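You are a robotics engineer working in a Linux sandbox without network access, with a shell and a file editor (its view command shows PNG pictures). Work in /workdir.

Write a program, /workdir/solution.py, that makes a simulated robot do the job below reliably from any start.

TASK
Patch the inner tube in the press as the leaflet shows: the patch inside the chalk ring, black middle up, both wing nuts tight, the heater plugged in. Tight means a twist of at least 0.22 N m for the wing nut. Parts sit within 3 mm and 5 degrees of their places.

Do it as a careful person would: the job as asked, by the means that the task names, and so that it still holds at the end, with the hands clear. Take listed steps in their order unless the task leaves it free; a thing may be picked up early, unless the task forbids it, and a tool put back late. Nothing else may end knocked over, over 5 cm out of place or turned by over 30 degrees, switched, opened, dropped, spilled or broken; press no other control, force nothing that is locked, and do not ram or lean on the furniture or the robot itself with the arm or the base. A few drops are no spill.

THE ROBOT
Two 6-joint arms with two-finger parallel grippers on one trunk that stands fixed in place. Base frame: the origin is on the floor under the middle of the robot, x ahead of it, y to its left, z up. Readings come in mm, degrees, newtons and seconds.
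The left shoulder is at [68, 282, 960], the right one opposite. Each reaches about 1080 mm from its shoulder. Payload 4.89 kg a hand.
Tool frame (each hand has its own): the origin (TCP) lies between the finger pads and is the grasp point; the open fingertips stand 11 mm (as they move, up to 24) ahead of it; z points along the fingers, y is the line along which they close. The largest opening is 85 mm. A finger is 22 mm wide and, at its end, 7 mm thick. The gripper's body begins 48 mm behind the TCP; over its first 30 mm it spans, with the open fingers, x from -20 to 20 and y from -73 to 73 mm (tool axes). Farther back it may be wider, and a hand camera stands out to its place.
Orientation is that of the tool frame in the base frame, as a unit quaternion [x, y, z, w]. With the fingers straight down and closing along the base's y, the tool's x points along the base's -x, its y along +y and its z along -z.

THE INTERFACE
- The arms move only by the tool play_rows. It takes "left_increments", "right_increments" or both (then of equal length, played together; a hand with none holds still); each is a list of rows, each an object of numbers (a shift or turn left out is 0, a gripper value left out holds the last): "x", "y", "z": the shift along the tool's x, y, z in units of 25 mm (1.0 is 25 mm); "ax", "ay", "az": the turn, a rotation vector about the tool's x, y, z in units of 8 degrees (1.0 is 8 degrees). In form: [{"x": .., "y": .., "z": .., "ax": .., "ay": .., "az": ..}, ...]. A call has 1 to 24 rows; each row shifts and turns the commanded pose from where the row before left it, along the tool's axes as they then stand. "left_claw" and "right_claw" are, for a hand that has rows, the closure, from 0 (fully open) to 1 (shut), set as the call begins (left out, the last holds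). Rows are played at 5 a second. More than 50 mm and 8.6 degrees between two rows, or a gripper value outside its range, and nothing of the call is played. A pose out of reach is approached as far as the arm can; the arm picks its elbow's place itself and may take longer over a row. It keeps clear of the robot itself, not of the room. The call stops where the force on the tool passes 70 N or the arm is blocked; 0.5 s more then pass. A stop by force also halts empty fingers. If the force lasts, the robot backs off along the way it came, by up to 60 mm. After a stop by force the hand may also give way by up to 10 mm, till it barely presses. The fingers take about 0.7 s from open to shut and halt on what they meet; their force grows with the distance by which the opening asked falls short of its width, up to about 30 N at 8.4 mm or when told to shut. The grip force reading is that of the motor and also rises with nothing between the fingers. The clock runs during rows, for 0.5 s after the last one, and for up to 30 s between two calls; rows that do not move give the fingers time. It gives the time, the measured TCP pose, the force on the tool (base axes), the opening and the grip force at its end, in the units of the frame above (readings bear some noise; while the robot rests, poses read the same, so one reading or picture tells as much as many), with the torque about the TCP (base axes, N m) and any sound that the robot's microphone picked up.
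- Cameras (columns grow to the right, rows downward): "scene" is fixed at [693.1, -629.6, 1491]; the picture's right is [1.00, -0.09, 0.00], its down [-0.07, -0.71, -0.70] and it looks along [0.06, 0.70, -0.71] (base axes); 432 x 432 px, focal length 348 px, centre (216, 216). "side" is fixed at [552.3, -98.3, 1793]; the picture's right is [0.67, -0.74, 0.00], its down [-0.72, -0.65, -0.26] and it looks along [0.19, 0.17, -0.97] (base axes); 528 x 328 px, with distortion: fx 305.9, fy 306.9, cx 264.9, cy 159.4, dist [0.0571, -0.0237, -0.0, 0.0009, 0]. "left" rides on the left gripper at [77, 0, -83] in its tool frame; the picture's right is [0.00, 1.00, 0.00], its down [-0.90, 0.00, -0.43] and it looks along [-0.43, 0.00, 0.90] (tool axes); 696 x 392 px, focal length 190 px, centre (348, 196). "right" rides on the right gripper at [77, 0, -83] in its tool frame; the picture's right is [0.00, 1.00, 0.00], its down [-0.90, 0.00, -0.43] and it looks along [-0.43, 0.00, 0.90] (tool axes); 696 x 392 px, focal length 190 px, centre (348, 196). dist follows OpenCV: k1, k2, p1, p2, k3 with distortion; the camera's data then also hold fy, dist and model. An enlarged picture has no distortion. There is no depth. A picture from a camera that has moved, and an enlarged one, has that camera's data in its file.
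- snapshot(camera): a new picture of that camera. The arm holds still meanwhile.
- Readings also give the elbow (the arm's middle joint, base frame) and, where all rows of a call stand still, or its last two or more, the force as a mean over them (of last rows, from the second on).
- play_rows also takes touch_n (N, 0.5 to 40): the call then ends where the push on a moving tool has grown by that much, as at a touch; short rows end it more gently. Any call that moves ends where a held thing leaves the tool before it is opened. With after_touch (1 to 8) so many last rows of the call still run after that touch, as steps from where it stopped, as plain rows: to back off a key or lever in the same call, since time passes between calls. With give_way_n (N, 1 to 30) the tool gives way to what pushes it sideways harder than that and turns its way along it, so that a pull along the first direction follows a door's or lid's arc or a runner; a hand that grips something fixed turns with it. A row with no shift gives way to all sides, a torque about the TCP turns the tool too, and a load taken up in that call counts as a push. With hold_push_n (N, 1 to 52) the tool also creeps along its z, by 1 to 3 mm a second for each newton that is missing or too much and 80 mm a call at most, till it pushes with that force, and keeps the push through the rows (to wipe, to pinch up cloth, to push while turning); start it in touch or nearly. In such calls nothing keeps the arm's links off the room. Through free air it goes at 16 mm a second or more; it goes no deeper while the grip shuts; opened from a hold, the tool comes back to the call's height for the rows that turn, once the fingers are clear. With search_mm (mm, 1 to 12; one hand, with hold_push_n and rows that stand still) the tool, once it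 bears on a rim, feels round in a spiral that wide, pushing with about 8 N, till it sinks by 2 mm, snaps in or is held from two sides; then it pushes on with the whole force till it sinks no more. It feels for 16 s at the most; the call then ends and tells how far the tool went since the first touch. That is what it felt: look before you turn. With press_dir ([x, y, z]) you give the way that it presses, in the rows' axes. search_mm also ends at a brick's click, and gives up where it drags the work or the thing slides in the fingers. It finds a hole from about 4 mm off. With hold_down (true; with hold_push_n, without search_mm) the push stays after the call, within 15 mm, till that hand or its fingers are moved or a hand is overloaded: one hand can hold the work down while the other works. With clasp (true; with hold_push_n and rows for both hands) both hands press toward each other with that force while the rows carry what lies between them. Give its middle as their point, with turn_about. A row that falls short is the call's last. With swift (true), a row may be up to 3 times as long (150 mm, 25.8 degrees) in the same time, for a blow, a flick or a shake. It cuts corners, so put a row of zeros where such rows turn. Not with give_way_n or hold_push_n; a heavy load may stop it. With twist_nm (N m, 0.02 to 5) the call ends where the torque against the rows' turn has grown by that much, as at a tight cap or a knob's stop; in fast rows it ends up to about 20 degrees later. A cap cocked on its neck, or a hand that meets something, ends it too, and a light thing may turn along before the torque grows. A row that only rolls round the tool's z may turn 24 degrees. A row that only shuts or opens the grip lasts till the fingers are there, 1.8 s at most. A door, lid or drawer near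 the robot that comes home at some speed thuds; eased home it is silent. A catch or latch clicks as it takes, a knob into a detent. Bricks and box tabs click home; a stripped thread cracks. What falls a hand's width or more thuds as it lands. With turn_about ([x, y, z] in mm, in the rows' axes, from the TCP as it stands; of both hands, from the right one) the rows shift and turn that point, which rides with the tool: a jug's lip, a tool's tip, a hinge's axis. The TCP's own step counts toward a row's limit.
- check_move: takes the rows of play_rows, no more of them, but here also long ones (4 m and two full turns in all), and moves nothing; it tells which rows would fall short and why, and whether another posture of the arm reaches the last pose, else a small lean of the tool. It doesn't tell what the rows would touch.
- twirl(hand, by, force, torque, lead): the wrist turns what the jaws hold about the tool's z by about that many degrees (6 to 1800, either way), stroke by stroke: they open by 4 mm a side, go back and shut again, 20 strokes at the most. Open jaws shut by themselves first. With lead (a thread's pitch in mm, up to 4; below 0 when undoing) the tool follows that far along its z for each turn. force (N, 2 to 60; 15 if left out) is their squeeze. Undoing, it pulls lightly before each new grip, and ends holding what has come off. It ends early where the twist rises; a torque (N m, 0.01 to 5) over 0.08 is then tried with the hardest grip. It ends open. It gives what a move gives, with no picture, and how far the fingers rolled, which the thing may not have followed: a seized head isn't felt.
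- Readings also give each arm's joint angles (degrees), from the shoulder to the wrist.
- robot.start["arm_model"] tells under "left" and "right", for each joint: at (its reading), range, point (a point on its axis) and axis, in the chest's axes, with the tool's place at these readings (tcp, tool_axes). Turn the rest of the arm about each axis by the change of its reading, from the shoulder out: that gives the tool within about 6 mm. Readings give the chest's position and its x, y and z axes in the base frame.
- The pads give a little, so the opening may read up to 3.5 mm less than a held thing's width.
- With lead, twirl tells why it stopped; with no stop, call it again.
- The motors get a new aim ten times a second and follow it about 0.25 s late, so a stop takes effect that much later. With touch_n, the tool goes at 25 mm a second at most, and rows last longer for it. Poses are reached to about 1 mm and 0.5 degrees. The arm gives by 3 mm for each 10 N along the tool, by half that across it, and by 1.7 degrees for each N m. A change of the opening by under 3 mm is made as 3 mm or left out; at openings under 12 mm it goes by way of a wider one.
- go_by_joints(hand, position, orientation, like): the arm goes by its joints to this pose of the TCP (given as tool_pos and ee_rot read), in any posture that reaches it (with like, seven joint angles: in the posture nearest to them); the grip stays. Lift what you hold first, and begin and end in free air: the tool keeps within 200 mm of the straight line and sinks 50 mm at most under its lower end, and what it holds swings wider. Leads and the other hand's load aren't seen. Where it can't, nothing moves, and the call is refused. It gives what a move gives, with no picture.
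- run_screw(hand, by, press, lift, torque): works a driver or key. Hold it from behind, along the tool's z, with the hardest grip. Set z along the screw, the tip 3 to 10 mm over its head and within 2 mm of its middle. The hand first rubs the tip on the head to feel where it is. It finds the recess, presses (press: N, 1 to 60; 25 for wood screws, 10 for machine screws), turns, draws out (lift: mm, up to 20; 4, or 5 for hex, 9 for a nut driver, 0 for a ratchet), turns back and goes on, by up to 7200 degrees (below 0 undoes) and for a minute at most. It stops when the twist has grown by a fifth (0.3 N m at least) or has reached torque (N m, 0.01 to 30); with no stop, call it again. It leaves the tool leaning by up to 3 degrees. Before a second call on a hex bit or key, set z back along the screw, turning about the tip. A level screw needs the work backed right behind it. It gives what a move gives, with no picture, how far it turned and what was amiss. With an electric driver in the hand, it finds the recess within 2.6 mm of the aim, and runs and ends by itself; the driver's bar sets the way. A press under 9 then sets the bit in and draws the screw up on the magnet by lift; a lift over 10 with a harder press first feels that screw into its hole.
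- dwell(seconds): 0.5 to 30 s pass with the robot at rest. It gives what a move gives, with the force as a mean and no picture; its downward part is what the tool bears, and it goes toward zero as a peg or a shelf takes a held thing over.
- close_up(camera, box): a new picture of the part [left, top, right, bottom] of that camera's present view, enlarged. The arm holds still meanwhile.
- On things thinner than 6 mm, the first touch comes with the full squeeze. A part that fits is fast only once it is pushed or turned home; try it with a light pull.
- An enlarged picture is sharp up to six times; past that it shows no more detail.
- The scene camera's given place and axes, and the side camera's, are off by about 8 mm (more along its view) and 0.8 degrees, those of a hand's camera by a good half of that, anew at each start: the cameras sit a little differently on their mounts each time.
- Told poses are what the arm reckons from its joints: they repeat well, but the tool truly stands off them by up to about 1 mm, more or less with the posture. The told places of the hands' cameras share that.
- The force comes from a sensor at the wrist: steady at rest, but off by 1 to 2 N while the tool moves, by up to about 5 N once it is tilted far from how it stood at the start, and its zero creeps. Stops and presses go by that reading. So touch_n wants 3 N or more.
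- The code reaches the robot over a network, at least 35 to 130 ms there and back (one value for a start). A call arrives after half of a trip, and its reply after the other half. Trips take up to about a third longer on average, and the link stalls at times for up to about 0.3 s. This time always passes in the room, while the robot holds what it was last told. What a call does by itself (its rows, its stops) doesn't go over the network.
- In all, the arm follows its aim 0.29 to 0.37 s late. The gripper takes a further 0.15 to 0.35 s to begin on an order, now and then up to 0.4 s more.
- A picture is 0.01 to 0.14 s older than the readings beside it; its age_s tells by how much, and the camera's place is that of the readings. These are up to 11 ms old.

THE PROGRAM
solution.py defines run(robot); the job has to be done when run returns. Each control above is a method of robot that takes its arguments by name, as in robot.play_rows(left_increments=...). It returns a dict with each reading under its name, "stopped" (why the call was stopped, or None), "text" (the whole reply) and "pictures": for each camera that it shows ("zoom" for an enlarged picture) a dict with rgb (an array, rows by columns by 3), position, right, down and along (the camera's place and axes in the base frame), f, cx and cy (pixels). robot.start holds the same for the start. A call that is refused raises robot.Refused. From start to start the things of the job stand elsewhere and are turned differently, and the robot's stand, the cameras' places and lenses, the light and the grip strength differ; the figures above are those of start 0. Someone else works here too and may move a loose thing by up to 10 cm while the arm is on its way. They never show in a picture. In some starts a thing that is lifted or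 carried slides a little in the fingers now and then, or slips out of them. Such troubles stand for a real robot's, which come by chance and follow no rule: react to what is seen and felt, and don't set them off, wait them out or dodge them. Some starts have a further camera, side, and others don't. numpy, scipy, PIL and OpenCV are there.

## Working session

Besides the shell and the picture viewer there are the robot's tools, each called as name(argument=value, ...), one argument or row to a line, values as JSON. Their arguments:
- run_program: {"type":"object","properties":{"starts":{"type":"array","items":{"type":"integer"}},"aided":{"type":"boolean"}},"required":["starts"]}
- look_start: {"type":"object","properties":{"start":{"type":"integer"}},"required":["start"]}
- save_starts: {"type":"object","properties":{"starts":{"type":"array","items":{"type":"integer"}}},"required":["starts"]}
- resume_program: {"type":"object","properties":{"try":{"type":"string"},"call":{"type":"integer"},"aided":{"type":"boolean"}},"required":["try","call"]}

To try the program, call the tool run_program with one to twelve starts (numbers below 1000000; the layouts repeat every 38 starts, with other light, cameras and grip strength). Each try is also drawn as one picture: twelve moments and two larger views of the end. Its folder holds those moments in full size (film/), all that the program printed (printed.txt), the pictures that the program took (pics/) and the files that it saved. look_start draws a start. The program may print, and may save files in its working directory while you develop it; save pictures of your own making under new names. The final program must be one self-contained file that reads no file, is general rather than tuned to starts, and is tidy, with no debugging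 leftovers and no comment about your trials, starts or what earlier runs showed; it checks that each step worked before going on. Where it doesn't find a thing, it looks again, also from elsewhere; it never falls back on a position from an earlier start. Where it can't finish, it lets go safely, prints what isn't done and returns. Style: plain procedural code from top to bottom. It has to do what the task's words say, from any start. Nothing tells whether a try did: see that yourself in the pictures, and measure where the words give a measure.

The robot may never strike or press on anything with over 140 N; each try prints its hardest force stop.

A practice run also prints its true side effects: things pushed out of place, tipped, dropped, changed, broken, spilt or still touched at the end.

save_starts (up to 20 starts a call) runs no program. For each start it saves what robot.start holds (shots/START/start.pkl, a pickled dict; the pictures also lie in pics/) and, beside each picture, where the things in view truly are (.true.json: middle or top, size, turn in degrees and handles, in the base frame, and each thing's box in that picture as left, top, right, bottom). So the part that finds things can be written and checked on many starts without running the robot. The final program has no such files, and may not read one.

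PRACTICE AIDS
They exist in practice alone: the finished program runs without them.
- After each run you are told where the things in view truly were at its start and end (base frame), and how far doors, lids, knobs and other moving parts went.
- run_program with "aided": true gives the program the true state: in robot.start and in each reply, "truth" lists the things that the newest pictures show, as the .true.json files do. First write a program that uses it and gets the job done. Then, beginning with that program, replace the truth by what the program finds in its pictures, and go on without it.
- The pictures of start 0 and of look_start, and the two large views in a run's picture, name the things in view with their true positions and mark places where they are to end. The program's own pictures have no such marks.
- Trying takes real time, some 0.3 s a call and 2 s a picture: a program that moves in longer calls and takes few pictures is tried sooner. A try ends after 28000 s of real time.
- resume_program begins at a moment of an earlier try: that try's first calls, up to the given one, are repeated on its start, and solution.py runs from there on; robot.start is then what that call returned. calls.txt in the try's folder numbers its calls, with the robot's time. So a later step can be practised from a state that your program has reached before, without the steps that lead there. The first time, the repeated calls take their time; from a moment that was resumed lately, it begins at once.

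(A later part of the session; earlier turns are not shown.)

```bash
cd /workdir && ls && cat build.sh mkexp.sh && cat x_w.py && wc -l p*.py && diff <(cat old/v9/p2_press.py old/v9/p3_parts.py old/v9/p4_fetch.py) <(cat p2_press.py p3_parts.py p4_fetch.py) | head -500
```

```text
__pycache__
_e.py
_exp.py
ba0.py
base.py
build.sh
chk.py
dev.py
dsum.sh
e1.py
e10.py
e11.py
e2.py
e3.py
e4.py
e5.py
e6.py
e7.py
e8.py
e9.py
ed.py
exp.py
final_v7.py
final_v8.py
final_v9.py
lg.sh
m1.png
m2.png
m3.png
m_197.png
m_faces.png
m_orange.png
m_plate_faces.png
mkexp.sh
montage.py
old
p1_core.py
p2_press.py
p3_parts.py
p4_fetch.py
p5_job.py
pics
runs
rv.py
shots
solution.py
start0
state_155.pkl
state_197.pkl
state_214.pkl
t_214.py
t_all.py
t_bias.py
t_bias2.py
t_cal.py
t_cal2.py
t_cal3.py
t_corner.py
t_corner2.py
t_dim.py
t_fb.py
t_fit.py
t_fit2.py
t_grasp.py
t_held.py
t_hid.py
t_hid2.py
t_hid3.py
t_lay.py
t_map.py
t_orange.py
t_patch.py
t_plate.py
t_plate2.py
t_rad.py
t_raised.py
t_replay.py
t_state.py
t_sv.py
t_sv2.py
t_tube.py
tools.py
x_corner.py
x_drop.py
x_drop2.py
x_drop3.py
x_drop4.py
x_drop5.py
x_flip.py
x_h.py
x_w.py
#!/bin/bash
# build.sh dev [extra.py] | final
cd /workdir
if [ "$1" = final ]; then cat p1_core.py p2_press.py p3_parts.py p4_fetch.py p5_job.py | grep -v '^ *note[_a-z]*(' > solution.py
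else cat p1_core.py p2_press.py p3_parts.py p4_fetch.py p5_job.py dev.py $2 > solution.py; fi
python3 -m py_compile solution.py && python3 -m pyflakes solution.py 2>/dev/null | head; wc -l solution.py
#!/bin/bash
# mkexp.sh runs/dir/state.pkl expfile   (expfile defines experiment())
cd /workdir
{ cat $2; echo "STATE=b'$(base64 -w0 $1)'"; cat <<'X'
def run(robot):
    restore(robot,STATE)
    try: experiment()
    except Exception:
        note(traceback.format_exc()); print('CRASH',traceback.format_exc()[-300:])
    save_state('end')
X
} > _exp.py; ./build.sh dev _exp.py
def experiment():
    survey()
    stack("bar")
    note('ALLDONE')
    let_go()
  276 p1_core.py
  172 p2_press.py
  185 p3_parts.py
  577 p4_fetch.py
  428 p5_job.py
 1638 total
137c137
<     return max((BASE - np.abs((points - on_press(hand)) @ press_frame(hand))[:, :2]).min(1).max(), 0.0)
---
>     return max((BASE - np.abs((points - on_press(hand)) @ press_frame(hand))[..., :2]).min(-1).max(), 0.0)
346a347,359
> def raised_bar(view, near):
>     """How well the bar matches if it may rest on something near a place on the table, and its pose."""
>     view, found = dict(view, hidden=np.zeros_like(view["hidden"])), []
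>     for level in (10, 25, 40):
>         _, place, yaw = candidates("bar", view, near + UP * level, 160, 2.0, 1)[0]
>         for pitch in (-25, 0, 25):
>             pose = place, turn(UP * yaw) @ turn((0, pitch, 0))
>             for _ in range(3):
>                 quality, *pose = fit("bar", view, *pose, np.full(6, 10.0))
>             found.append((quality, *pose))
>     return max(found, key=lambda f: f[0])
> 
> 
352c365
<          "fallen nut": (38.0, 0.0, 1.5), "plug": (18.0, 0.0, 1.5)}
---
>          "fallen nut": (38.0, 0.0, 1.5), "plug": (18.0, 0.0, 1.5), "socket": (22.0, 0.0, 30.0)}
470a484,487
>         if kind == "bar" and max(f[0] for f in found) < 0.6:
>             quality, place, axes = raised_bar(view, vec(*near[:2], table_height(hand)))
>             if place[2] > table_height(hand) + 5:
>                 found.append((quality - 0.1, "stray bar", place, bearing(axes[:, 0]), view))
548c565,569
< def best_grasp(hand, kind, place, yaw, view):
---
> def beside_press(hand, place):
>     return over_base(hand, place + ring_points(70.0)) > 0
> 
> 
> def best_grasp(hand, kind, place, yaw, view, slope=0.0):
551c572
<     For a small part beside the press, turns that only serve to drag it away are weighed as well.
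---
>     For a small part that is beside the press or was missed, turns that only serve to drag it away count as well.
555,557c576,577
<     on_table = place[2] < table_height(hand) + REST_HEIGHT / 2
<     cornered = kind in DRAGGING and over_base(hand, place + ring_points(70.0)) > 0
<     turns = {*TURNS[kind], *range(0, 360, 15)} if cornered else TURNS[kind]
---
>     cornered = beside_press(hand, place) or any(misses_at(place, yaw + extra) for extra in TURNS[kind])
>     turns = {*TURNS[kind], *range(0, 360, 15)} if cornered and kind in DRAGGING else TURNS[kind]
563c583,584
<         point, opening = place + heading(yaw) * along, span + room
---
>         point, opening = place + (heading(yaw) * np.sqrt(1 - slope ** 2) + UP * slope) * along, span + room
>         on_table = point[2] < table_height(hand) + REST_HEIGHT - 4
691a713,741
> def way_out(hand, kind, place, frame, busy, view):
>     """The slide over bare table that brings a part clear of the press and the tube."""
>     def overlaps(points):
>         return vec(over_base(hand, points), tube_overlap(hand, place, points))
> 
>     def cost(leg):
>         path = footprint + leg * np.linspace(0.2, 1, 5)[:, None, None]
>         return (sample(loose, project(view, path)).sum() + np.linalg.norm(leg) / 30
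>                 + overlaps(path[-1]).sum() / 2 + np.maximum(overlaps(path) - overlaps(footprint), 0).sum()
>                 + max(on_press(hand, TABLE[0, 0])[0] - path[..., 0].min(), 0)
>                 + max(12 - spare_reach(hand, place + leg + UP * 70, FINGERS_DOWN), 0))
> 
>     xs, ys = (np.linspace(-half, half, int(half / 3) + 1) for half in OUTLINES[kind][:, :2].max(0) + (2, 11))
>     footprint = place + box_corners(xs, ys, (4,)) @ frame.T
>     base = on_press(hand) + box_corners(*np.outer(BASE + 3, (-1, 1)), (-RING_HEIGHT, BOLTS[0, 2]))
>     loose = np.maximum(busy - hiding(view, [base])["hidden"] - 0.3, 0)
>     leg = min(np.concatenate([ring_points(length, 24) for length in (25.0, 50.0, 75.0, 100.0)]), key=cost)
>     note("way out", kind, leg, cost(leg))
>     return leg + UP
> 
> 
> def drag_by_socket(hand, place, yaw, view):
>     """Take the block by its socket and slide it to where its sides are free; returns where it is left."""
>     leg = way_out(hand, "block", place, turn(UP * yaw), clutter_beside("block", place, yaw, view), view)
>     facing, pitch = min(product(range(0, 360, 30), (0, 15)), key=lambda option: option[1] / 7 + sum(
>         grasp_cost(hand, place, *grasp_pose("socket", place + by, *option), 40.0) for by in (0, leg)))
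>     return drag(hand, "socket", place, facing, pitch, 40.0, [leg])
> 
> 
729c779
<                     vec(6, 1, 1.5, 1, 10, 10 if kind == "nut" else 1.5))
---
>                     vec(6, 1, 0.05 if kind == "patch" else 1.5, 1, 10, 10 if kind == "nut" else 1.5))
759c809,826
< def lay_flat(hand, near):
---
> def lift_off(hand, kind, point, yaw, pitch, opening, from_spot):
>     """Grip a part by touch where it leans or lodges, and set it on bare table; returns that spot, or None."""
>     at, axes = grasp_pose(kind, point, yaw, pitch)
>     travel(hand, *drawn_in(hand, at + UP * 45, axes), opening=opening, rest=2)
>     move(hand, at - UP * 9, axes, step=4.0, touch_n=4.0)
>     grip(hand, GRIPS[kind][1])
>     note("stray gripped", kind, yaw, pitch, tool(hand)[0] - at, width(hand))
>     if shift(hand, UP * 45, step=5.0, rest=1, touch_n=12.0) or not holds(hand, kind):
>         note("not lifted", state["readings"]["stopped"], width(hand), reading(hand, "wrist_force"))
>         state["missed"].append((point, yaw))
>         grip(hand, opening)
>         return None
>     spot = free_spot(hand, hand)
>     set_down(hand, *grasp_pose(kind, spot + from_spot, yaw, pitch))
>     return spot
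> 
> 
> def lay_patch_flat(hand, near):
762c829
<         cramped = grasp_cost(hand, place, *grasp_pose("patch", place, yaw, pitch), opening)
---
>         cramped = grasp_cost(hand, place, *grasp_pose("patch", place, yaw, pitch), span + 10)
766,767c833
<     span, asked, _ = GRIPS["patch"]
<     opening, eye = span + 10, vec(*near[:2], table_height(hand) + 240)
---
>     span, eye = GRIPS["patch"][0], vec(*near[:2], table_height(hand) + 240)
776,787c842,856
<     at, axes = grasp_pose("patch", place, yaw, pitch)
<     travel(hand, *drawn_in(hand, at + UP * 45, axes), opening=opening, rest=2)
<     move(hand, at - UP * 9, axes, step=4.0, touch_n=4.0)
<     grip(hand, asked)
<     note("stray gripped", yaw, pitch, cost(yaw, pitch), tool(hand)[0] - at, width(hand))
<     shift(hand, UP * 45, rest=1)
<     if holds(hand, "patch"):
<         spot = free_spot(hand, hand)
<         set_down(hand, *grasp_pose("patch", spot, yaw, pitch))
<         return spot
<     state["missed"].append((place, yaw))
<     return slide_free(hand, "patch", vec(*place[:2], table_height(hand)), view)
---
>     spot = lift_off(hand, "patch", place, yaw, pitch, span + 10, np.zeros(3))
>     return slide_free(hand, "patch", vec(*place[:2], table_height(hand)), view) if spot is None else spot
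> 
> 
> def lay_bar_flat(hand, near, view):
>     """Take the bar from what it rests on to bare table; returns where it is left."""
>     _, place, frame = raised_bar(view, vec(*near[:2], table_height(hand)))
>     yaw, slope = bearing(frame[:, 0]), frame[2, 0]
>     grasp = best_grasp(hand, "bar", place, yaw, view, slope)
>     if grasp is None:
>         raise Trouble("the bar rests where the hand has no room")
>     extra, pitch, opening, along = grasp
>     from_spot = frame[:, 0] * along + vec(0, 25 * SIDE[hand], OUTLINES["bar"][:, 0].max() * abs(slope))
>     spot = lift_off(hand, "bar", place + frame[:, 0] * along, yaw + extra, pitch, opening, from_spot)
>     return place if spot is None else spot
806a876,888
> def make_room(hand, shape, place, yaw, view):
>     """Move a part that can't be taken as it lies; returns where it is left."""
>     if shape.endswith("patch"):
>         return lay_patch_flat(hand, place)
>     if shape == "plate":
>         return slide_free(hand, shape, place, view)
>     if shape == "block":
>         return drag_by_socket(hand, place, yaw, view)
>     if shape == "stray bar":
>         return lay_bar_flat(hand, place, view)
>     raise Trouble(f"the {shape} lies where the hand has no room")
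> 
> 
816c898,899
<         if kind == "plate" and abs(off_tube(hand, place)[0]) < 16:
---
>         off, outward = off_tube(hand, place)
>         if kind == "plate" and abs(off) < 16:
820,821c903,904
<         if kind in ("patch", "plate") and (grasp is None or misses == 2):
<             near, misses = [lay_flat(hand, place) if kind == "patch" else slide_free(hand, kind, place, view)], 0
---
>         if grasp is None or misses == 2 and kind in ("patch", "plate", "block"):
>             near, misses = [make_room(hand, shape, place, yaw, view)], 0
823,824d905
<         if grasp is None:
<             raise Trouble(f"the {kind} lies where the hand has no room")
827c908
<             away = unit((place - on_press(hand)) * [1, 1, 0])
---
>             away = unit((place - on_press(hand)) * [1, 1, 0] if beside_press(hand, place) else off * outward)
833a915,916
>             leg = way_out(hand, "bar", *state["taken from"], clutter_beside(shape, place, yaw, view), view)
>             shift(hand, leg, step=5.0, touch_n=25.0)
836c919
<             near = [state["taken from"][0]]
---
>             near = [state["taken from"][0] + leg]
```

```bash
cd /workdir && cat p4_fetch.py
```

```text
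# ---------------------------------------------------------------- finding and taking a part

# width between the fingers, opening asked to hold it, height of the fingertips over its underside
GRIPS = {"patch": (40.0, 37.0, -1.0), "plate": (54.0, 46.0, 1.5), "block": (54.0, 0.0, 6.0),
         "bar": (38.0, 0.0, 2.0), "fallen bar": (10.0, 0.0, 22.0), "nut": (17.0, 0.0, 3.0),
         "fallen nut": (38.0, 0.0, 1.5), "plug": (18.0, 0.0, 1.5), "socket": (22.0, 0.0, 30.0)}
SEATS = {"patch": 0.0, "plate": 3.0, "block": 11.0, "bar": 37.0}
BAR_TOP = 47.0
SOCKET_TOP = 55.0
REST_HEIGHT = 20.0
TABLE = np.array([[-216.0, -398.0], [240.0, 470.0]])
HIDING_PLACES = ((15.0, 190.0), (15.0, -190.0), (100.0, 270.0), (100.0, -270.0))
# the turns of the hand from the part's own yaw, and the pitches, with which it can be gripped
TURNS = {"patch": range(0, 360, 15), "plate": range(0, 360, 15),
         "block": (0, 180), "bar": (0, 180), "fallen bar": (0, 180),
         "nut": (*range(-45, 46, 15), *range(135, 226, 15)), "fallen nut": (170, 180, 190),
         "plug": range(156, 205, 8)}
PITCHES = {"plug": (-55, -45), "fallen nut": (0, -15, 15)}
DRAGGING = {"nut": 5.5, "fallen nut": 5.5, "plug": 15.0}  # cost of first dragging a part clear of the press
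WING_PLAY = 33.0  # degrees that a nut can turn between the pads till its wings meet them
SURE_ENOUGH = 0.47
ON_TABLE = vec(10, 10, 0.01, 0.01, 0.01, 15)


def press_boxes():
    """What stands on the press by now, as boxes (middle x, half x, half y, top) from the ring's middle."""
    boxes = [(0, 36, 90, 3)] + [(end * STUD_SPAN, 5, 5, STUD_TOP) for end in (-1, 1)]
    if "block" in state["done"]:
        boxes += [(0, 30, 27, 37), (0, 68, 19, BAR_TOP), (0, 11, 11, SOCKET_TOP)]
    return boxes + [(nut["end"] * STUD_SPAN, 20, 20, 76) for nut in state["nuts"]]


def table_in(hand, view):
    """The picture with the press and the tube marked as hiding the table."""
    press = [box_corners((middle - half_x, middle + half_x), (-half_y, half_y), (-20, top))
             for middle, half_x, half_y, top in press_boxes()]
    wall_points = TUBE_RADIUS * ring_points(1.0, 16)
    hoops = [vec(*np.where(spoke[:2] > 0, TUBE_CORE[1], TUBE_CORE[0]), TUBE_RADIUS - RING_HEIGHT)
             + spoke * (TUBE_BEND + wall_points[:, :1]) + UP * wall_points[:, 1:2]
             for spoke in ring_points(1.0, 60, 3, 363)]
    tube = [np.r_[hoops[k - 1], hoops[k]] for k in range(len(hoops))]
    return hiding(view, [on_press(hand) + corners @ press_frame(hand).T for corners in press + tube])


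def sightings(kind, hand, view, middle, half, grain, most):
    """The part in any of the ways it may lie within the table's bounds, as (score, shape, place, yaw)."""
    ways = [(shape, 0.0) for shape in OUTLINES if shape.endswith(kind)] + [(kind, REST_HEIGHT)] * (kind == "patch")
    found = []
    for shape, level in ways:
        low, high = (np.clip(middle[:2] + s * half, *(state["ring"][:2] + TABLE)) for s in (-1, 1))
        area = vec(*(low + high) / 2, table_height(hand) + level), np.maximum((high - low) / 2, 20)
        found += [(score, shape, place, yaw) for score, place, yaw in candidates(shape, view, *area, grain, most)]
    return found


def likely_places(kind, wanted):
    """Where the survey pictures show something like the part; likely ones in reach of the wanted hand come first."""
    def rank(sighting):
        return -sighting[0] - 0.15 * (spare_reach(wanted, sighting[2] + UP * 70, FINGERS_DOWN) > 12)

    found, places, grain = [], [], 2.5 if kind in ("block", "bar") else 1.5
    for hand, view in zip(HANDS, state["survey"]):
        found += sightings(kind, hand, table_in(hand, view), state["ring"], 500, grain, 4)
    for _, _, place, _ in sorted(found, key=rank):
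        if all(np.linalg.norm((place - old)[:2]) > 25 for old in places + state["emptied"].get(kind, [])):
            places.append(place)
            note("likely", kind, place)
    return places[:3]


def finger_reach(opening):
    """How far the fingertips stand ahead of the TCP."""
    return float(np.interp(opening, (0, 18, 40, 55, 85), (23.8, 24.1, 22.3, 20.0, 10.8)))


def grasp_pose(kind, place, yaw, pitch):
    """The tool's pose to take a part that lies at place, tipped by pitch about the line along which it closes."""
    span, _, height = GRIPS[kind]
    axes = attitude(yaw, pitch * heading(yaw)[:2])
    along = -7.0 if kind == "fallen nut" else pitch / 9.0
    tips = place + UP * (height + 11.0 * abs(np.sin(np.radians(pitch)))) + heading(yaw) * along
    return tips - axes[:, 2] * finger_reach(span), axes


def pitch_needed(hand, kind):
    """How far this hand has to be tipped in order to bring the part over its goal on the press."""
    over_studs = on_press(hand, state["goal"][0], 0.0, STUD_TOP + 8)
    return next((p for p in range(30) if spare_reach(hand, *grasp_pose(kind, over_studs, 0.0, p)) > 3), 30)


def hand_for(kind, place, wanted):
    """The hand that reaches the part and then the press with the least tipping; wanted wins a tie."""
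    def cost(hand):
        short = 12.0 - spare_reach(hand, vec(*place[:2], place[2] + 70), FINGERS_DOWN)
        return 5 * max(short, 0.0) + pitch_needed(hand, kind) + 0.5 * (hand != wanted)

    return wanted if kind == "plug" else min(HANDS, key=cost)


def pin_yaw(view, place, yaw):
    """Of the plug's two ends, the one without the yellow cord."""
    yellow = paint("plug", view["rgb"]) * ramp(view["rgb"][..., 1] - view["rgb"][..., 2], 0.1, 0.3)
    amounts = [sample(yellow, project(view, place + UP * 6 + np.array(
        [ring_points(r, 12, end - 25, end + 25) for r in range(28, 48, 2)]))).mean() for end in (yaw, yaw + 180)]
    return yaw + 180 * (amounts[0] > amounts[1])


def inspect(hand, kind, near):
    """Look closely around a place, from both sides if it is by the tube.

    Returns how sure the best find is, the shape that the part shows, its place, its yaw and the picture.
    """
    park(other(hand))
    (off, outward), found = off_tube(hand, near), []
    for facing in (0.0, 0.9 * bearing(outward)) if abs(off) < 30 else (0.0,):
        travel(hand, *drawn_in(hand, vec(*near[:2], table_height(hand) + 170), attitude(facing)), opening=85.0, rest=2)
        view = table_in(hand, look(hand, near + ring_points(135.0, 8)))
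        for score, shape, place, yaw in sightings(kind, hand, view, near, 160, 1.5 if kind in SEATS else 1.0, 3):
            for across in (0, 90) if kind == "plug" else (0,):
                quality, fitted, axes = fit(shape, view, place, turn(UP * (yaw + across)), ON_TABLE)
                found.append(((score + quality) / 2, shape, fitted, bearing(axes[:, 0]), view))
        disc = orange_disc(view, near) if kind == "patch" else None
        if disc is not None:
            found.append((SURE_ENOUGH + 0.01, "stray patch", *disc[:2], view))
        if kind == "bar" and max(f[0] for f in found) < 0.6:
            quality, place, axes = raised_bar(view, vec(*near[:2], table_height(hand)))
            if place[2] > table_height(hand) + 5:
                found.append((quality - 0.1, "stray bar", place, bearing(axes[:, 0]), view))
    note("inspect", hand, [f[:4] for f in sorted(found, key=lambda f: -f[0])[:2]])
    sure, shape, place, yaw, view = max(found, key=lambda f: f[0] - np.linalg.norm((f[2] - near)[:2]) / 2000)
    return sure, shape, place, pin_yaw(view, place, yaw) if kind == "plug" else yaw, view


def find(kind, wanted, near):
    """Where the part lies: (hand, shape, place, yaw, picture). Looks near first, then all over the table."""
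    least = SURE_ENOUGH - 0.08 * (kind == "plate")
    for offset in (None,) + SURVEY_OFFSETS:
        if offset is not None:
            survey(offset)
        under_tube = [on_press(wanted, x, y, -RING_HEIGHT) for x, y in HIDING_PLACES if offset == SURVEY_OFFSETS[0]]
        for guess in near + likely_places(kind, wanted) + under_tube:
            for _ in range(2):
                hand = hand_for(kind, guess, wanted)
                sure, shape, place, yaw, view = inspect(hand, kind, guess)
                state["emptied"].setdefault(kind, []).append(place if sure > least else guess)
                if sure < least:
                    break
                if hand == hand_for(kind, place, wanted) and np.linalg.norm((place - guess)[:2]) < 120:
                    return hand, shape, place, yaw, view
                guess = place
        near = []
    raise Trouble(f"the {kind} was not found")


def clearance(hand, at, axes, opening):
    """The room between the hand and the press, and between the gripper's body and the tube."""
    profile = [(opening / 2 + y, z) for y, z in ((0, 22), (8, 22), (12, 0), (20, -12))]
    profile += [(45, -20), (55, -25), (62, -35)]
    fingers = np.concatenate([box_corners((-11, 0, 11), (-y, y), (z,)) for y, z in profile]) @ axes.T + at
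    body = np.r_[box_corners(range(-20, 21, 10), np.linspace(-73, 73, 19), (-48, -70)),
                 box_corners(range(-38, 106, 11), range(-33, 34, 11), (-78,))] @ axes.T + at
    points = (np.r_[fingers, body] - on_press(hand)) @ press_frame(hand)
    outside = [np.maximum(np.abs(points - (middle, 0, -100)) - (half_x, half_y, top + 100), 0)
               for middle, half_x, half_y, top in press_boxes()]
    over_tube = np.maximum(body[:, 2] - table_height(hand) - TUBE_RADIUS, 0)
    to_tube = np.hypot(off_tube(hand, body)[0], over_tube).min() - TUBE_RADIUS
    return min(np.linalg.norm(outside, axis=-1).min(), to_tube)


def tube_overlap(hand, place, points):
    """By how much points come too near the tube, or reach past it, as seen from a part at place."""
    off = off_tube(hand, points)[0] * np.sign(off_tube(hand, place)[0])
    return max(TUBE_RADIUS + 10.0 - off.min(), 0.0)


def finger_corners(at, axes, opening):
    return at + box_corners((-11, 11), (-opening / 2 - 12, 0, opening / 2 + 12), (11,)) @ axes.T


def clutter(view):
    """How much each pixel differs from the bare table: coloured or bright things stand in the fingers' way."""
    high, low = view["rgb"].max(2), view["rgb"].min(2)
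    odd = np.maximum(ramp((high - low) / (high + 0.15), 0.12, 0.22), ramp(low, 1.5, 1.8))
    return (odd * (1 - view["hidden"])).astype(np.float32)


def clutter_beside(kind, place, yaw, view):
    frame = turn(UP * yaw)
    return clutter(hiding(view, [place + silhouette(OUTLINES[kind], (view["place"] - place) @ frame)[0] @ frame.T]))


def grasp_cost(hand, place, at, axes, opening):
    """How cramped or strained the hand is at a grasp of the part at place; infinite where it would hit something."""
    room, roll = clearance(hand, at, axes, opening), abs(wrist_roll(hand, at, axes))
    reach = min(spare_reach(hand, at + UP * rise, axes) for rise in (0, 50))
    if room < 1.5:
        return np.inf
    return (max(12 - room, 0) ** 2 / 5 + tube_overlap(hand, place, finger_corners(at, axes, opening)) / 4
            + 2 * max(3 - reach, 0) + roll / 300 + 50 * (roll > 170))


def misses_at(place, yaw):
    return sum(np.linalg.norm(old - place) < 8 and abs(wrap(turned - yaw, 180)) < 7 for old, turned in state["missed"])


def beside_press(hand, place):
    return over_base(hand, place + ring_points(70.0)) > 0


def best_grasp(hand, kind, place, yaw, view, slope=0.0):
    """The grasp with the most room for the hand: (turn from the part's yaw, pitch, opening, shift along the part).

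    For a small part that is beside the press or was missed, turns that only serve to drag it away count as well.
    Returns None where the hand has no room at all.
    """
    outline, busy = OUTLINES[kind], clutter_beside(kind, place, yaw, view)
    cornered = beside_press(hand, place) or any(misses_at(place, yaw + extra) for extra in TURNS[kind])
    turns = {*TURNS[kind], *range(0, 360, 15)} if cornered and kind in DRAGGING else TURNS[kind]
    usual_pitches = PITCHES.get(kind, (pitch_needed(hand, kind), -15, 15, -28, 28))
    options = []
    for extra, along, room in product(turns, (0, -58, 58) if kind.endswith("bar") else (0,), (14, 7)):
        between = outline[:, :2] @ turn(UP * extra)[:2, :2]
        span = max(2 * np.abs(between[np.abs(between[:, 0]) < 14, 1]).max(), GRIPS[kind][0])
        point, opening = place + (heading(yaw) * np.sqrt(1 - slope ** 2) + UP * slope) * along, span + room
        on_table = point[2] < table_height(hand) + REST_HEIGHT - 4
        beside, across = np.linspace(span / 2 + 2, opening / 2 + 10, 6), np.linspace(-13, 13, 9)
        prints, sweep = (point + box_corners(across, ys, (4,)) @ turn(UP * (yaw + extra)).T
                         for ys in (np.r_[-beside, beside], np.linspace(-1, 1, 21) * (opening / 2 + 9)))
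        blocked = 30 * sample(busy, project(view, prints[None])).mean() + 3 * over_base(hand, sweep)
        askew = (wrap(extra, 180) / 30) ** 2 * (kind not in ("patch", "plate"))
        cost, pitches = (askew, usual_pitches) if extra in TURNS[kind] else (DRAGGING[kind], (0, -15, 15))
        cost += blocked * on_table + 5 / room + 4 * misses_at(point, yaw + extra) + abs(along) / 20
        for pitch in pitches:
            cramped = grasp_cost(hand, place, *grasp_pose(kind, point, yaw + extra, pitch), opening)
            options.append((cost + cramped + abs(pitch - pitches[0]) / 7, extra, pitch, opening, along))
    note("grasp", kind, sorted(options)[:3])
    return min(options)[1:] if min(options)[0] < np.inf else None


def holds(hand, kind):
    span, asked, _ = GRIPS[kind]
    return max(span - 4.5, asked + 1.2) < width(hand) < span + 2.5


def empty(hand, kind):
    return not holds(hand, kind) and width(hand) < GRIPS[kind][1] + 3


def reach_down(hand, kind, at, axes, aside):
    """Lower the open fingers to a grasp, by way of aside where the tube is in their way; False if they are held up."""
    beside_tube = np.linalg.norm(aside) > 0.5
    if beside_tube:
        move(hand, at + aside + UP * (OUTLINES[kind][:, 5].max() + 3 - GRIPS[kind][2]), axes, step=4.0, touch_n=4.0)
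        shift(hand, (at - tool(hand)[0]) * [1, 1, 0], step=2.0, rest=1, touch_n=12.0)
        shift(hand, (at - tool(hand)[0]) * UP, step=2.0, rest=1, touch_n=12.0)
    elif move(hand, at, axes, step=4.0, touch_n=4.0) and tool(hand)[0][2] > at[2] + 0.7:
        shift(hand, UP * 2, rest=1)
        move(hand, at, axes, step=2.0, touch_n=5.0)
    note("reached", tool(hand)[0] - at, aside, reading(hand, "wrist_force"))
    return tool(hand)[0][2] < at[2] + 3


def take(hand, kind, place, yaw, extra, pitch, opening, along=0, on_table=True):
    """Look again from close by, grip the part and slide it clear of the tube: its pose in the tool frame, or None."""
    outline = OUTLINES[kind]
    at, axes = grasp_pose(kind, place, yaw + extra, pitch)
    hover = 80.0 if kind == "fallen bar" else max(table_height(hand) + 50.0 - place[2], 25.0)
    travel(hand, *drawn_in(hand, at + UP * hover, axes), opening=opening, rest=2)
    view = look(hand, place + ring_points(np.abs(outline[:, :2]).max() + 18, 8))
    quality, fitted, frame = fit(kind, table_in(hand, view) if on_table else view, place, turn(UP * yaw), ON_TABLE)
< truncated lines 273-287 >
...d + off_middle, yaw + extra))
        grip(hand, opening)
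        shift(hand, UP * hover + aside)
        return None
    at, axes = tool(hand)
    askew = np.clip(wrap(extra, 180), -WING_PLAY, WING_PLAY) if kind == "nut" else 180 * (kind not in SEATS)
    if on_table:
        points = np.r_[fitted + outline[:, :2] @ frame[:, :2].T, finger_corners(at - off_middle, axes, opening)]
        way = unit(away + off_middle / 60.0)
        slide = way * next((d for d in range(0, 100, 3) if tube_overlap(hand, fitted, points + way * d) < 3), 100)
        if slide.any() and shift(hand, slide + UP * 0.5, step=5.0, touch_n=25.0):
            note("stalled", slide, tool(hand)[0] - at, width(hand), reading(hand, "wrist_force"))
            grip(hand, opening + 7)
            shift(hand, UP * hover)
            return None
        state["taken from"] = fitted + slide, turn(UP * (yaw + extra - askew))
    return axes.T @ (fitted - at) * [1, 0, 1], axes.T @ turn(UP * (yaw + extra - askew))


def drag(hand, kind, place, yaw, pitch, opening, legs):
    """Grip a part where it lies, slide it over the table leg by leg, and let go; returns where it is left."""
    at, axes = grasp_pose(kind, place, yaw, pitch)
    travel(hand, *drawn_in(hand, at + UP * 60, axes), opening=opening, rest=2)
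    if reach_down(hand, kind, at, axes, np.zeros(3)) and grip(hand, GRIPS[kind][1]) > GRIPS[kind][1] + 3:
        for leg in legs:
            shift(hand, leg, step=3.0, touch_n=25.0)
            place = place + leg
            note("dragged", tool(hand)[0] - at, width(hand), reading(hand, "wrist_force"))
    else:
        state["missed"].append((place, yaw))
    grip(hand, opening + 5)
    shift(hand, UP * 60, step=6.0)
    return place


def drag_out(hand, place):
    """Straddle the plate under the tube, slide it along to where the tube yields, and out from under it."""
    outward = off_tube(hand, place)[1]
    yaw = min(bearing(outward) + vec(-90, 90), key=lambda y: abs(wrist_roll(hand, place, attitude(y))))
    side = np.sign(place[1] - on_press(hand)[1])
    corner = on_press(hand, TUBE_CORE[0, 0], side * TUBE_CORE[1, 1], -RING_HEIGHT)
    outward = heading(side * min(abs(bearing(outward)), 150.0))
    legs = (corner + outward * TUBE_BEND - place) * [1, 1, 0], outward * 40.0
    return drag(hand, "plate", place, yaw, 0.0, 80.0, legs)


def slide_free(hand, kind, place, view):
    """Press the shut fingers on a disc that they can't get round, and slide it away; returns where it is left."""
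    def in_the_way(leg):
        path = np.concatenate([place + leg * along + ring_points(GRIPS[kind][0] * out, 24)
                               for along, out in product((0.33, 0.67, 1.0), (0.15, 0.35, 0.5))])
        return (60 * sample(busy, project(view, path[None])).mean()
                + 3 * over_base(hand, path) + tube_overlap(hand, place, path) ** 2 / 30)

    busy = clutter_beside(kind, place, 0.0, view)
    leg = min(ring_points(55.0, 36), key=in_the_way)
    at, axes = min((grasp_pose(kind, place, yaw, pitch) for pitch, yaw in product((0, 15), range(0, 360, 30))),
                   key=lambda p: sum(grasp_cost(hand, place, p[0] + by, p[1], 0.0) for by in (0, leg)) + 9 * p[1][2, 2])
    travel(hand, *drawn_in(hand, at + UP * 60, axes), opening=0.0, rest=2)
    move(hand, at, axes, step=4.0, touch_n=4.0)
    note("sliding", kind, leg, tool(hand)[0] - at, yaw_and_lean(axes), reading(hand, "wrist_force"))
    shift(hand, leg * 0.3, step=0.7, hold_push_n=6.0)
    note("slid", tool(hand)[0] - at, reading(hand, "wrist_force"), state["readings"]["stopped"])
    shift(hand, leg * 0.7, step=3.0, hold_push_n=6.0)
    note("slid", tool(hand)[0] - at, reading(hand, "wrist_force"), state["readings"]["stopped"])
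    shift(hand, UP * 60)
    return place + leg


def way_out(hand, kind, place, frame, busy, view):
    """The slide over bare table that brings a part clear of the press and the tube."""
    def overlaps(points):
        return vec(over_base(hand, points), tube_overlap(hand, place, points))

    def cost(leg):
        path = footprint + leg * np.linspace(0.2, 1, 5)[:, None, None]
        return (sample(loose, project(view, path)).sum() + np.linalg.norm(leg) / 30
                + overlaps(path[-1]).sum() / 2 + np.maximum(overlaps(path) - overlaps(footprint), 0).sum()
                + max(on_press(hand, TABLE[0, 0])[0] - path[..., 0].min(), 0)
                + max(12 - spare_reach(hand, place + leg + UP * 70, FINGERS_DOWN), 0))

    xs, ys = (np.linspace(-half, half, int(half / 3) + 1) for half in OUTLINES[kind][:, :2].max(0) + (2, 11))
    footprint = place + box_corners(xs, ys, (4,)) @ frame.T
    base = on_press(hand) + box_corners(*np.outer(BASE + 3, (-1, 1)), (-RING_HEIGHT, BOLTS[0, 2]))
    loose = np.maximum(busy - hiding(view, [base])["hidden"] - 0.3, 0)
    leg = min(np.concatenate([ring_points(length, 24) for length in (25.0, 50.0, 75.0, 100.0)]), key=cost)
    note("way out", kind, leg, cost(leg))
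    return leg + UP


def drag_by_socket(hand, place, yaw, view):
    """Take the block by its socket and slide it to where its sides are free; returns where it is left."""
    leg = way_out(hand, "block", place, turn(UP * yaw), clutter_beside("block", place, yaw, view), view)
    facing, pitch = min(product(range(0, 360, 30), (0, 15)), key=lambda option: option[1] / 7 + sum(
        grasp_cost(hand, place, *grasp_pose("socket", place + by, *option), 40.0) for by in (0, leg)))
    return drag(hand, "socket", place, facing, pitch, 40.0, [leg])


def tool_for(held, place, frame):
    """The tool's pose that puts the held part at place with the axes frame."""
    axes = frame @ held[1].T
    return place - axes @ held[0], axes


def carry(hand, place, axes):
    """Bring the held part low over the table to the press, then in between the studs or else over them.

    Returns why the arm stopped early, or None.
    """
    here, now = tool(hand)
    lifted, away = here + UP * 55, (here - state["ring"]) * [1, 1, 0]
    stops = [drawn_in(hand, lifted, now)]
    gate = place + vec(-25.0, np.copysign(80.0, away[1]), 0.0)
    if place[2] < on_press(hand, z=STUD_TOP)[2] and spare_reach(hand, gate, axes) > 1.5:
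        if abs(away[1]) < 80:
            stops.append(drawn_in(hand, vec(lifted[0], gate[1], lifted[2]), now))
        return follow(hand, stops + [(gate, axes), (place, axes)], step=25.0)
    if np.linalg.norm(away) > 190:
        stops.append(drawn_in(hand, lifted - away + unit(away) * 170, now))
    return follow(hand, stops, step=25.0) or travel(hand, place, axes, step=25.0)


def below(hand):
    return vec(*tool(hand)[0][:2], table_height(hand))


def held_pose(hand, kind, held):
    """The part's pose in the tool frame as the hand's camera shows it; it may have slid or tipped."""
    at, axes = tool(hand)
    place, frame = at + axes @ held[0], axes @ held[1]
    view = look(hand, place + np.c_[OUTLINES[kind][:, :2] * 1.4, OUTLINES[kind][:, 5]] @ frame.T)
    pads, best = at + axes[:, 2] * (finger_reach(width(hand)) - 3), (0.3, place, frame)
    for pitch in (0, -12, 12, -25, 25):
        tipped = turn(axes[:, 1] * pitch)
        found = fit(kind, view, pads + tipped @ (place - pads), tipped @ frame,
                    vec(6, 1, 0.05 if kind == "patch" else 1.5, 1, 10, 10 if kind == "nut" else 1.5))
        best = found if found[0] > best[0] + 0.05 else best
    note("held", kind, best[0], width(hand), frame.T @ (best[1] - place), Rot.from_matrix(frame.T @ best[2]).as_rotvec(degrees=True))
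    return axes.T @ (best[1] - at), axes.T @ best[2]


def free_spot(hand, wanted):
    """A bare place on the table before the press that both these hands reach, with room on this hand's side."""
    def cost(spot):
        room = spot + np.array([[(x, SIDE[hand] * y, 0) for x in range(-55, 56, 5)] for y in range(-50, 150, 5)])
        return (sum(sample(clutter(view), project(view, room)).mean() for view in state["survey"])
                + sum(max(30 - spare_reach(h, spot + UP * 70, FINGERS_DOWN), 0) for h in (hand, wanted))
                + np.linalg.norm(spot - state["ring"]) / 20000)

    return min((on_press(hand, -155, y, -RING_HEIGHT) for y in range(-300, 301, 20)), key=cost)


def set_down(hand, place, axes):
    """Bring the tool over a pose on the table, lower it till it touches, and let go."""
    if not travel(hand, *drawn_in(hand, place + UP * 45, axes), step=25.0):
        move(hand, place - UP * 8, axes, step=4.0, touch_n=4.0)
    grip(hand, width(hand) + 16)
    shift(hand, UP * 45)


def put_back(hand, held):
    set_down(hand, *tool_for(held, *state["taken from"]))
    return state["taken from"][0]


def lift_off(hand, kind, point, yaw, pitch, opening, from_spot):
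    """Grip a part by touch where it leans or lodges, and set it on bare table; returns that spot, or None."""
    at, axes = grasp_pose(kind, point, yaw, pitch)
    travel(hand, *drawn_in(hand, at + UP * 45, axes), opening=opening, rest=2)
    move(hand, at - UP * 9, axes, step=4.0, touch_n=4.0)
    grip(hand, GRIPS[kind][1])
    note("stray gripped", kind, yaw, pitch, tool(hand)[0] - at, width(hand))
    if shift(hand, UP * 45, step=5.0, rest=1, touch_n=12.0) or not holds(hand, kind):
        note("not lifted", state["readings"]["stopped"], width(hand), reading(hand, "wrist_force"))
        state["missed"].append((point, yaw))
        grip(hand, opening)
        return None
    spot = free_spot(hand, hand)
    set_down(hand, *grasp_pose(kind, spot + from_spot, yaw, pitch))
    return spot


def lay_patch_flat(hand, near):
    """Take the patch from where it leans or lodges, by its level diameter, to bare table; returns where it is left."""
    def cost(yaw, pitch):
        cramped = grasp_cost(hand, place, *grasp_pose("patch", place, yaw, pitch), span + 10)
        askew = (span - breadth) * np.sin(np.radians(yaw - slope)) ** 2
        return min(cramped, 99) + 3 * askew + abs(pitch) / 7 + 4 * misses_at(place, yaw)

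    span, eye = GRIPS["patch"][0], vec(*near[:2], table_height(hand) + 240)
    travel(hand, *drawn_in(hand, eye - FINGERS_DOWN @ state["camera"][hand]["place"], FINGERS_DOWN), rest=2)
    view = table_in(hand, look(hand, near + ring_points(95.0, 8)))
    disc = orange_disc(view, near)
    note("stray", disc)
    if disc is None:
        return near
    place, slope, breadth = disc
    yaw, pitch = min(product(range(0, 360, 10), (0, -15, 15)), key=lambda option: cost(*option))
    spot = lift_off(hand, "patch", place, yaw, pitch, span + 10, np.zeros(3))
    return slide_free(hand, "patch", vec(*place[:2], table_height(hand)), view) if spot is None else spot


def lay_bar_flat(hand, near, view):
    """Take the bar from what it rests on to bare table; returns where it is left."""
    _, place, frame = raised_bar(view, vec(*near[:2], table_height(hand)))
    yaw, slope = bearing(frame[:, 0]), frame[2, 0]
    grasp = best_grasp(hand, "bar", place, yaw, view, slope)
    if grasp is None:
        raise Trouble("the bar rests where the hand has no room")
    extra, pitch, opening, along = grasp
    from_spot = frame[:, 0] * along + vec(0, 25 * SIDE[hand], OUTLINES["bar"][:, 0].max() * abs(slope))
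    spot = lift_off(hand, "bar", place + frame[:, 0] * along, yaw + extra, pitch, opening, from_spot)
    return place if spot is None else spot


def swing_over(hand, held):
    """Swing the held part up by most of a quarter turn and let it settle on a free spot; this rights a fallen nut."""
    spot, toward = free_spot(hand, hand), -90.0 * SIDE[hand]
    axes = attitude(toward + 180, 62.0 * heading(toward)[:2])
    set_down(hand, spot + UP * 13 - axes @ held[0], axes)
    return spot


def tip_over(hand):
    """Let go of the bar that stands on its edge, and push it over with a finger, away from the tube."""
    (off, outward), across = off_tube(hand, below(hand)), tool(hand)[1][:, 1]
    grip(hand, 50.0)
    shift(hand, across * np.copysign(45.0, off * across @ outward), step=5.0, touch_n=10.0)
    shift(hand, UP * 45)
    return below(hand)


def make_room(hand, shape, place, yaw, view):
    """Move a part that can't be taken as it lies; returns where it is left."""
    if shape.endswith("patch"):
        return lay_patch_flat(hand, place)
    if shape == "plate":
        return slide_free(hand, shape, place, view)
    if shape == "block":
        return drag_by_socket(hand, place, yaw, view)
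    if shape == "stray bar":
        return lay_bar_flat(hand, place, view)
    raise Trouble(f"the {shape} lies where the hand has no room")


def fetch(kind, wanted, goal, near, frame=np.eye(3)):
    """Find the part, take it and bring it to a goal given from the ring's middle.

    A part that could only be taken awkwardly, or by the wrong hand, is first moved to a better place.
    Returns the hand, and the part's pose in the tool frame or None if it slips out on the way.
    """
    state["goal"], misses = goal, 0
    for _ in range(30):
        hand, shape, place, yaw, view = find(kind, wanted, near)
        off, outward = off_tube(hand, place)
        if kind == "plate" and abs(off) < 16:
            near = [drag_out(hand, place)]
            continue
        grasp = best_grasp(hand, shape, place, yaw, view) if shape in GRIPS else None
        if grasp is None or misses == 2 and kind in ("patch", "plate", "block"):
            near, misses = [make_room(hand, shape, place, yaw, view)], 0
            continue
        extra, pitch, opening, along = grasp
        if extra not in TURNS[shape]:
            away = unit((place - on_press(hand)) * [1, 1, 0] if beside_press(hand, place) else off * outward)
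            near = [drag(hand, shape, place, yaw + extra, pitch, opening, [away * 45 + UP * 1.5])]
            continue
        held = take(hand, shape, place, yaw, extra, pitch, opening, along)
        if held is None:
            near, misses = [place], misses + 1
        elif along:
            leg = way_out(hand, "bar", *state["taken from"], clutter_beside(shape, place, yaw, view), view)
            shift(hand, leg, step=5.0, touch_n=25.0)
            grip(hand, opening + 7)
            shift(hand, UP * 50)
            near = [state["taken from"][0] + leg]
        elif shape == "fallen nut":
            near = [swing_over(hand, held)]
        elif shape == "fallen bar":
            near = [tip_over(hand)]
        elif hand != wanted and kind == "nut" or kind != "plug" and not pitch_needed(hand, kind) <= pitch <= 15:
            near = [free_spot(hand, other(hand))]
            set_down(hand, *tool_for(held, near[0], state["taken from"][1]))
        else:
            stopped = carry(hand, *tool_for(held, on_press(hand, *goal), press_frame(hand) @ frame))
            if empty(hand, kind):
                return hand, None
            if holds(hand, kind) and not stopped:
                return hand, held
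            near = [put_back(hand, held)]
    raise Trouble(f"the {kind} could not be picked up")
```

```bash
cd /workdir && cat dev.py x_drop5.py dsum.sh chk.py ed.py; ls runs | tail -20; ls runs/099_start213 runs/099_start210
```

```text
import pickle, traceback, os
np.set_printoptions(precision=2,suppress=True,linewidth=200)
NAMES={'patch':'rubber patch','plate':'mould plate','block':'heater block','bar':'clamp bar','nut':'wing nut','plug':'heater plug'}
HALF={'patch':1.5,'plate':4,'block':22,'bar':5,'nut':10,'plug':25}
def fmt(v):
    if isinstance(v,(float,np.floating)): return '%.2f'%v
    if isinstance(v,np.ndarray): return '['+' '.join(('%.2f' if abs(x)<3 else '%.1f')%x for x in v.ravel())+']'
    if isinstance(v,(list,tuple)): return '('+' '.join(fmt(x) for x in v)+')'
    return str(v)
def note(*a):
    with open('log.txt','a') as f: f.write('%.0f #%d '%(state['readings']['clock'],state.get('calls',0))+' '.join(fmt(x) for x in a)+'\n')
def note_truth(kind,ref):
    if 'truth' not in state['readings']: return
    for cam in (state.get('last_hand','right'),'scene'):
        T=[t for t in call('snapshot',camera=cam)['truth'] if NAMES[kind] in t['name']]
        if T: break
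    if not T: return note('  truth',kind,'unseen')
    t=min(T,key=lambda t:np.linalg.norm(np.array(t['centre'])-ref))
    note('  truth',kind,np.array(t['centre'])-UP*HALF[kind]-ref,'yaw',t.get('yaw'),'tilt',t.get('tilt'))
def note_trace(v): state.setdefault("trace",[]).append(v)
_call=call
def call(name,**k):
    state['calls']=state.get('calls',0)+1
    r=_call(name,**k)
    if name=='close_up': state['last_hand']=k['camera']
    if 'sound' in r['text'].lower() or 'heard' in r['text'].lower() or 'microphone' in r['text'].lower():
        note('  SOUND',[l for l in r['text'].split('\n') if any(w in l.lower() for w in('sound','heard','microphone'))][0][:150])
    return r
_look=look
def look(hand,points,most=6.0):
    v=_look(hand,points,most); v['n']=state['calls']
    with open('views.pkl','ab') as f: pickle.dump(dict({k:x for k,x in v.items() if k not in('rgb','hidden')},grey=state['grey'][hand],hand=hand,tool=tool(hand),truth=state['readings'].get('truth')),f)
    return v
_fit=fit
def fit(kind,view,place,axes,freedom,*a,**k):
    r=_fit(kind,view,place,axes,freedom,*a,**k)
    with open('fits.pkl','ab') as f: pickle.dump(dict(kind=kind,n=view.get('n'),start=(place,axes),freedom=freedom,result=r),f)
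    return r
def save_state(tag):
    with open('state_%s.pkl'%tag,'wb') as f: pickle.dump({k:v for k,v in state.items() if k not in('robot','readings','survey')},f)
_run=run
def run(robot):
    try: _run(robot)
    except Exception:
        note(traceback.format_exc()); print('CRASH',traceback.format_exc()[-300:])
    save_state('end')
def note_stack(tag=''):
    if 'truth' not in state['readings']: return
    T=call('snapshot',camera='scene')['truth']; r=np.round((state['ring']-(690,35,780))/50)*50+(690,35,780)
    note('  stack',tag,' '.join('%s%s t%s'%(k,tuple(int(c) for c in np.array(t['centre'])-r),t.get('tilt')) for k in ('patch','plate','block','bar','nut','plug') for t in T if NAMES[k] in t['name'] and np.linalg.norm((np.array(t['centre'])-r)[:2])<70).replace(', ',','))
def note_state():
    save_state(str(state['calls']))
def restore(robot,text):
    import base64
    state.update(pickle.loads(base64.b64decode(text))); state.update(robot=robot,readings=dict(robot.start),emptied={},survey=[]); state.setdefault('missed',[]); state.setdefault('slid',[])

def note_crash():
    note(traceback.format_exc()[-900:])
def note_where(kind):
    if 'truth' not in state['readings']: return
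    r=np.round((state['ring']-(690,35,780))/50)*50+(690,35,780)
    T=call('snapshot',camera='scene')['truth']+call('snapshot',camera=state.get('last_hand','right'))['truth']
    note('  where',kind,sorted({(tuple(int(round(c)) for c in np.array(t['centre'])-r),t.get('tilt')) for t in T if NAMES[kind] in t['name']}))
def rebegin(robot):
    robot.start['pictures']={h:robot.snapshot(camera=h)['pictures'][h] for h in HANDS}
    begin(robot)

import random
random.seed(os.urandom(8))
LEFT=dict(bar=3)
_fetch=fetch
def fetch(kind,*a,**k):
    state['kind']=kind
    return _fetch(kind,*a,**k)
_find=find
def find(kind,*a):
    r=_find(kind,*a)
    if kind in LEFT: note('FOUND',r[1],r[2]-state['ring']); note_where(kind)
    return r
_carry=carry
def carry(hand,place,axes):
    kind=state['kind']
    if LEFT.get(kind,0)<=0: return _carry(hand,place,axes)
    LEFT[kind]-=1
    global travel
    _travel=travel
    def fake(hand,place,axes,**o):
        here,now=tool(hand); height=state["ring"][2]+125.0
        stops=[drawn_in(hand,vec(p[0],p[1],height),a) for p,a in ((here,now),(place,axes)) if p[2]<height-1]
        rows=rows_through(hand,stops+[(place,axes)],25.0)
        k=random.randint(max(3,len(rows)-7),max(3,len(rows)-2))
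        for f in range(0,k-1,24): play(hand,rows[f:min(f+24,k-1)])
        w=width(hand); play(hand,rows[k-1:k]+[row()]*5,w+10)
        note('DROP',kind,tool(hand)[0]-state['ring']); grip(hand,GRIPS[kind][1]); note_where(kind); note_state()
        return 'left the tool'
    travel=fake
    try: return _carry(hand,place,axes)
    finally: travel=_travel

def run(robot):
    begin(robot)
    try:
        find_press()
        for step in ("patch","plate","block","bar"):
            note('STEP',step); stack(step); state["done"].append(step)
        note('ALLDONE')
    except Exception: note_crash()
    let_go()
    save_state('end')
for d in runs/$1_*; do echo "$d drops $(grep -c DROP $d/log.txt) finds $(grep -c FOUND $d/log.txt) stray $(grep -c 'stray gripped' $d/log.txt) slides $(grep -c sliding $d/log.txt) done $(grep -c ALLDONE $d/log.txt) $(grep 'Trouble:\|Error' $d/log.txt)"; done
import glob,re,sys
for d in sorted(glob.glob('runs/%s_*'%sys.argv[1])):
    L=open(d+'/log.txt').read().split('\n')
    t=[l for l in L if ' tighten ' in l][-3:]
    last=[re.findall(r'[-\d]+',l.split('(')[-1])[-1] for l in t]
    peak=max([0]+[int(x) for l in L if ' tighten ' in l for x in re.findall(r'-?\d+',l.split('(')[-1])])
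    g={k:sum(('gripped '+k) in l for l in L) for k in('patch','plate','block','bar','nut','fallen','plug')}
    snd=[l.split('SOUND')[1].strip(" ['\"")[:40] for l in L if 'SOUND' in l]
    print(d[5:],'tight',last,'peak',peak,'n',len([l for l in L if ' tighten ' in l]),'grips',''.join(str(v) for v in g.values()),[s.split(':')[-1].strip() for s in snd],open(d+'/printed.txt').read().strip()[:80])
def sub(f,*pairs):
    s=open(f).read()
    for a,b in pairs:
        assert s.count(a)==1,(f,a,s.count(a))
        s=s.replace(a,b)
    open(f,'w').write(s)
def redef(f,name,new):
    import re
    s=open(f).read()
    m=re.search(r'^def %s\(.*?(?=^\n\n\S|\Z)'%name,s,re.S|re.M)
    assert m,name
    new=new.strip('\n')
    s=s[:m.start()]+new+'\n'+s[m.end():] if new else s[:m.start()]+s[m.end()+2:]
    open(f,'w').write(s)
089_start218
090_start218
091_start218
092_start218
093_start218
094_start208
094_start211
094_start213
094_start218
095_start218
097_start214
098_start214
099_start208
099_start209
099_start210
099_start211
099_start212
099_start213
099_start215
099_start217
runs/099_start210:
calls.txt
film
film.png
fits.pkl
log.txt
pics
printed.txt
solution.py
state_119.pkl
state_end.pkl
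views.pkl

runs/099_start213:
calls.txt
film
film.png
fits.pkl
log.txt
pics
printed.txt
solution.py
state_end.pkl
views.pkl
```

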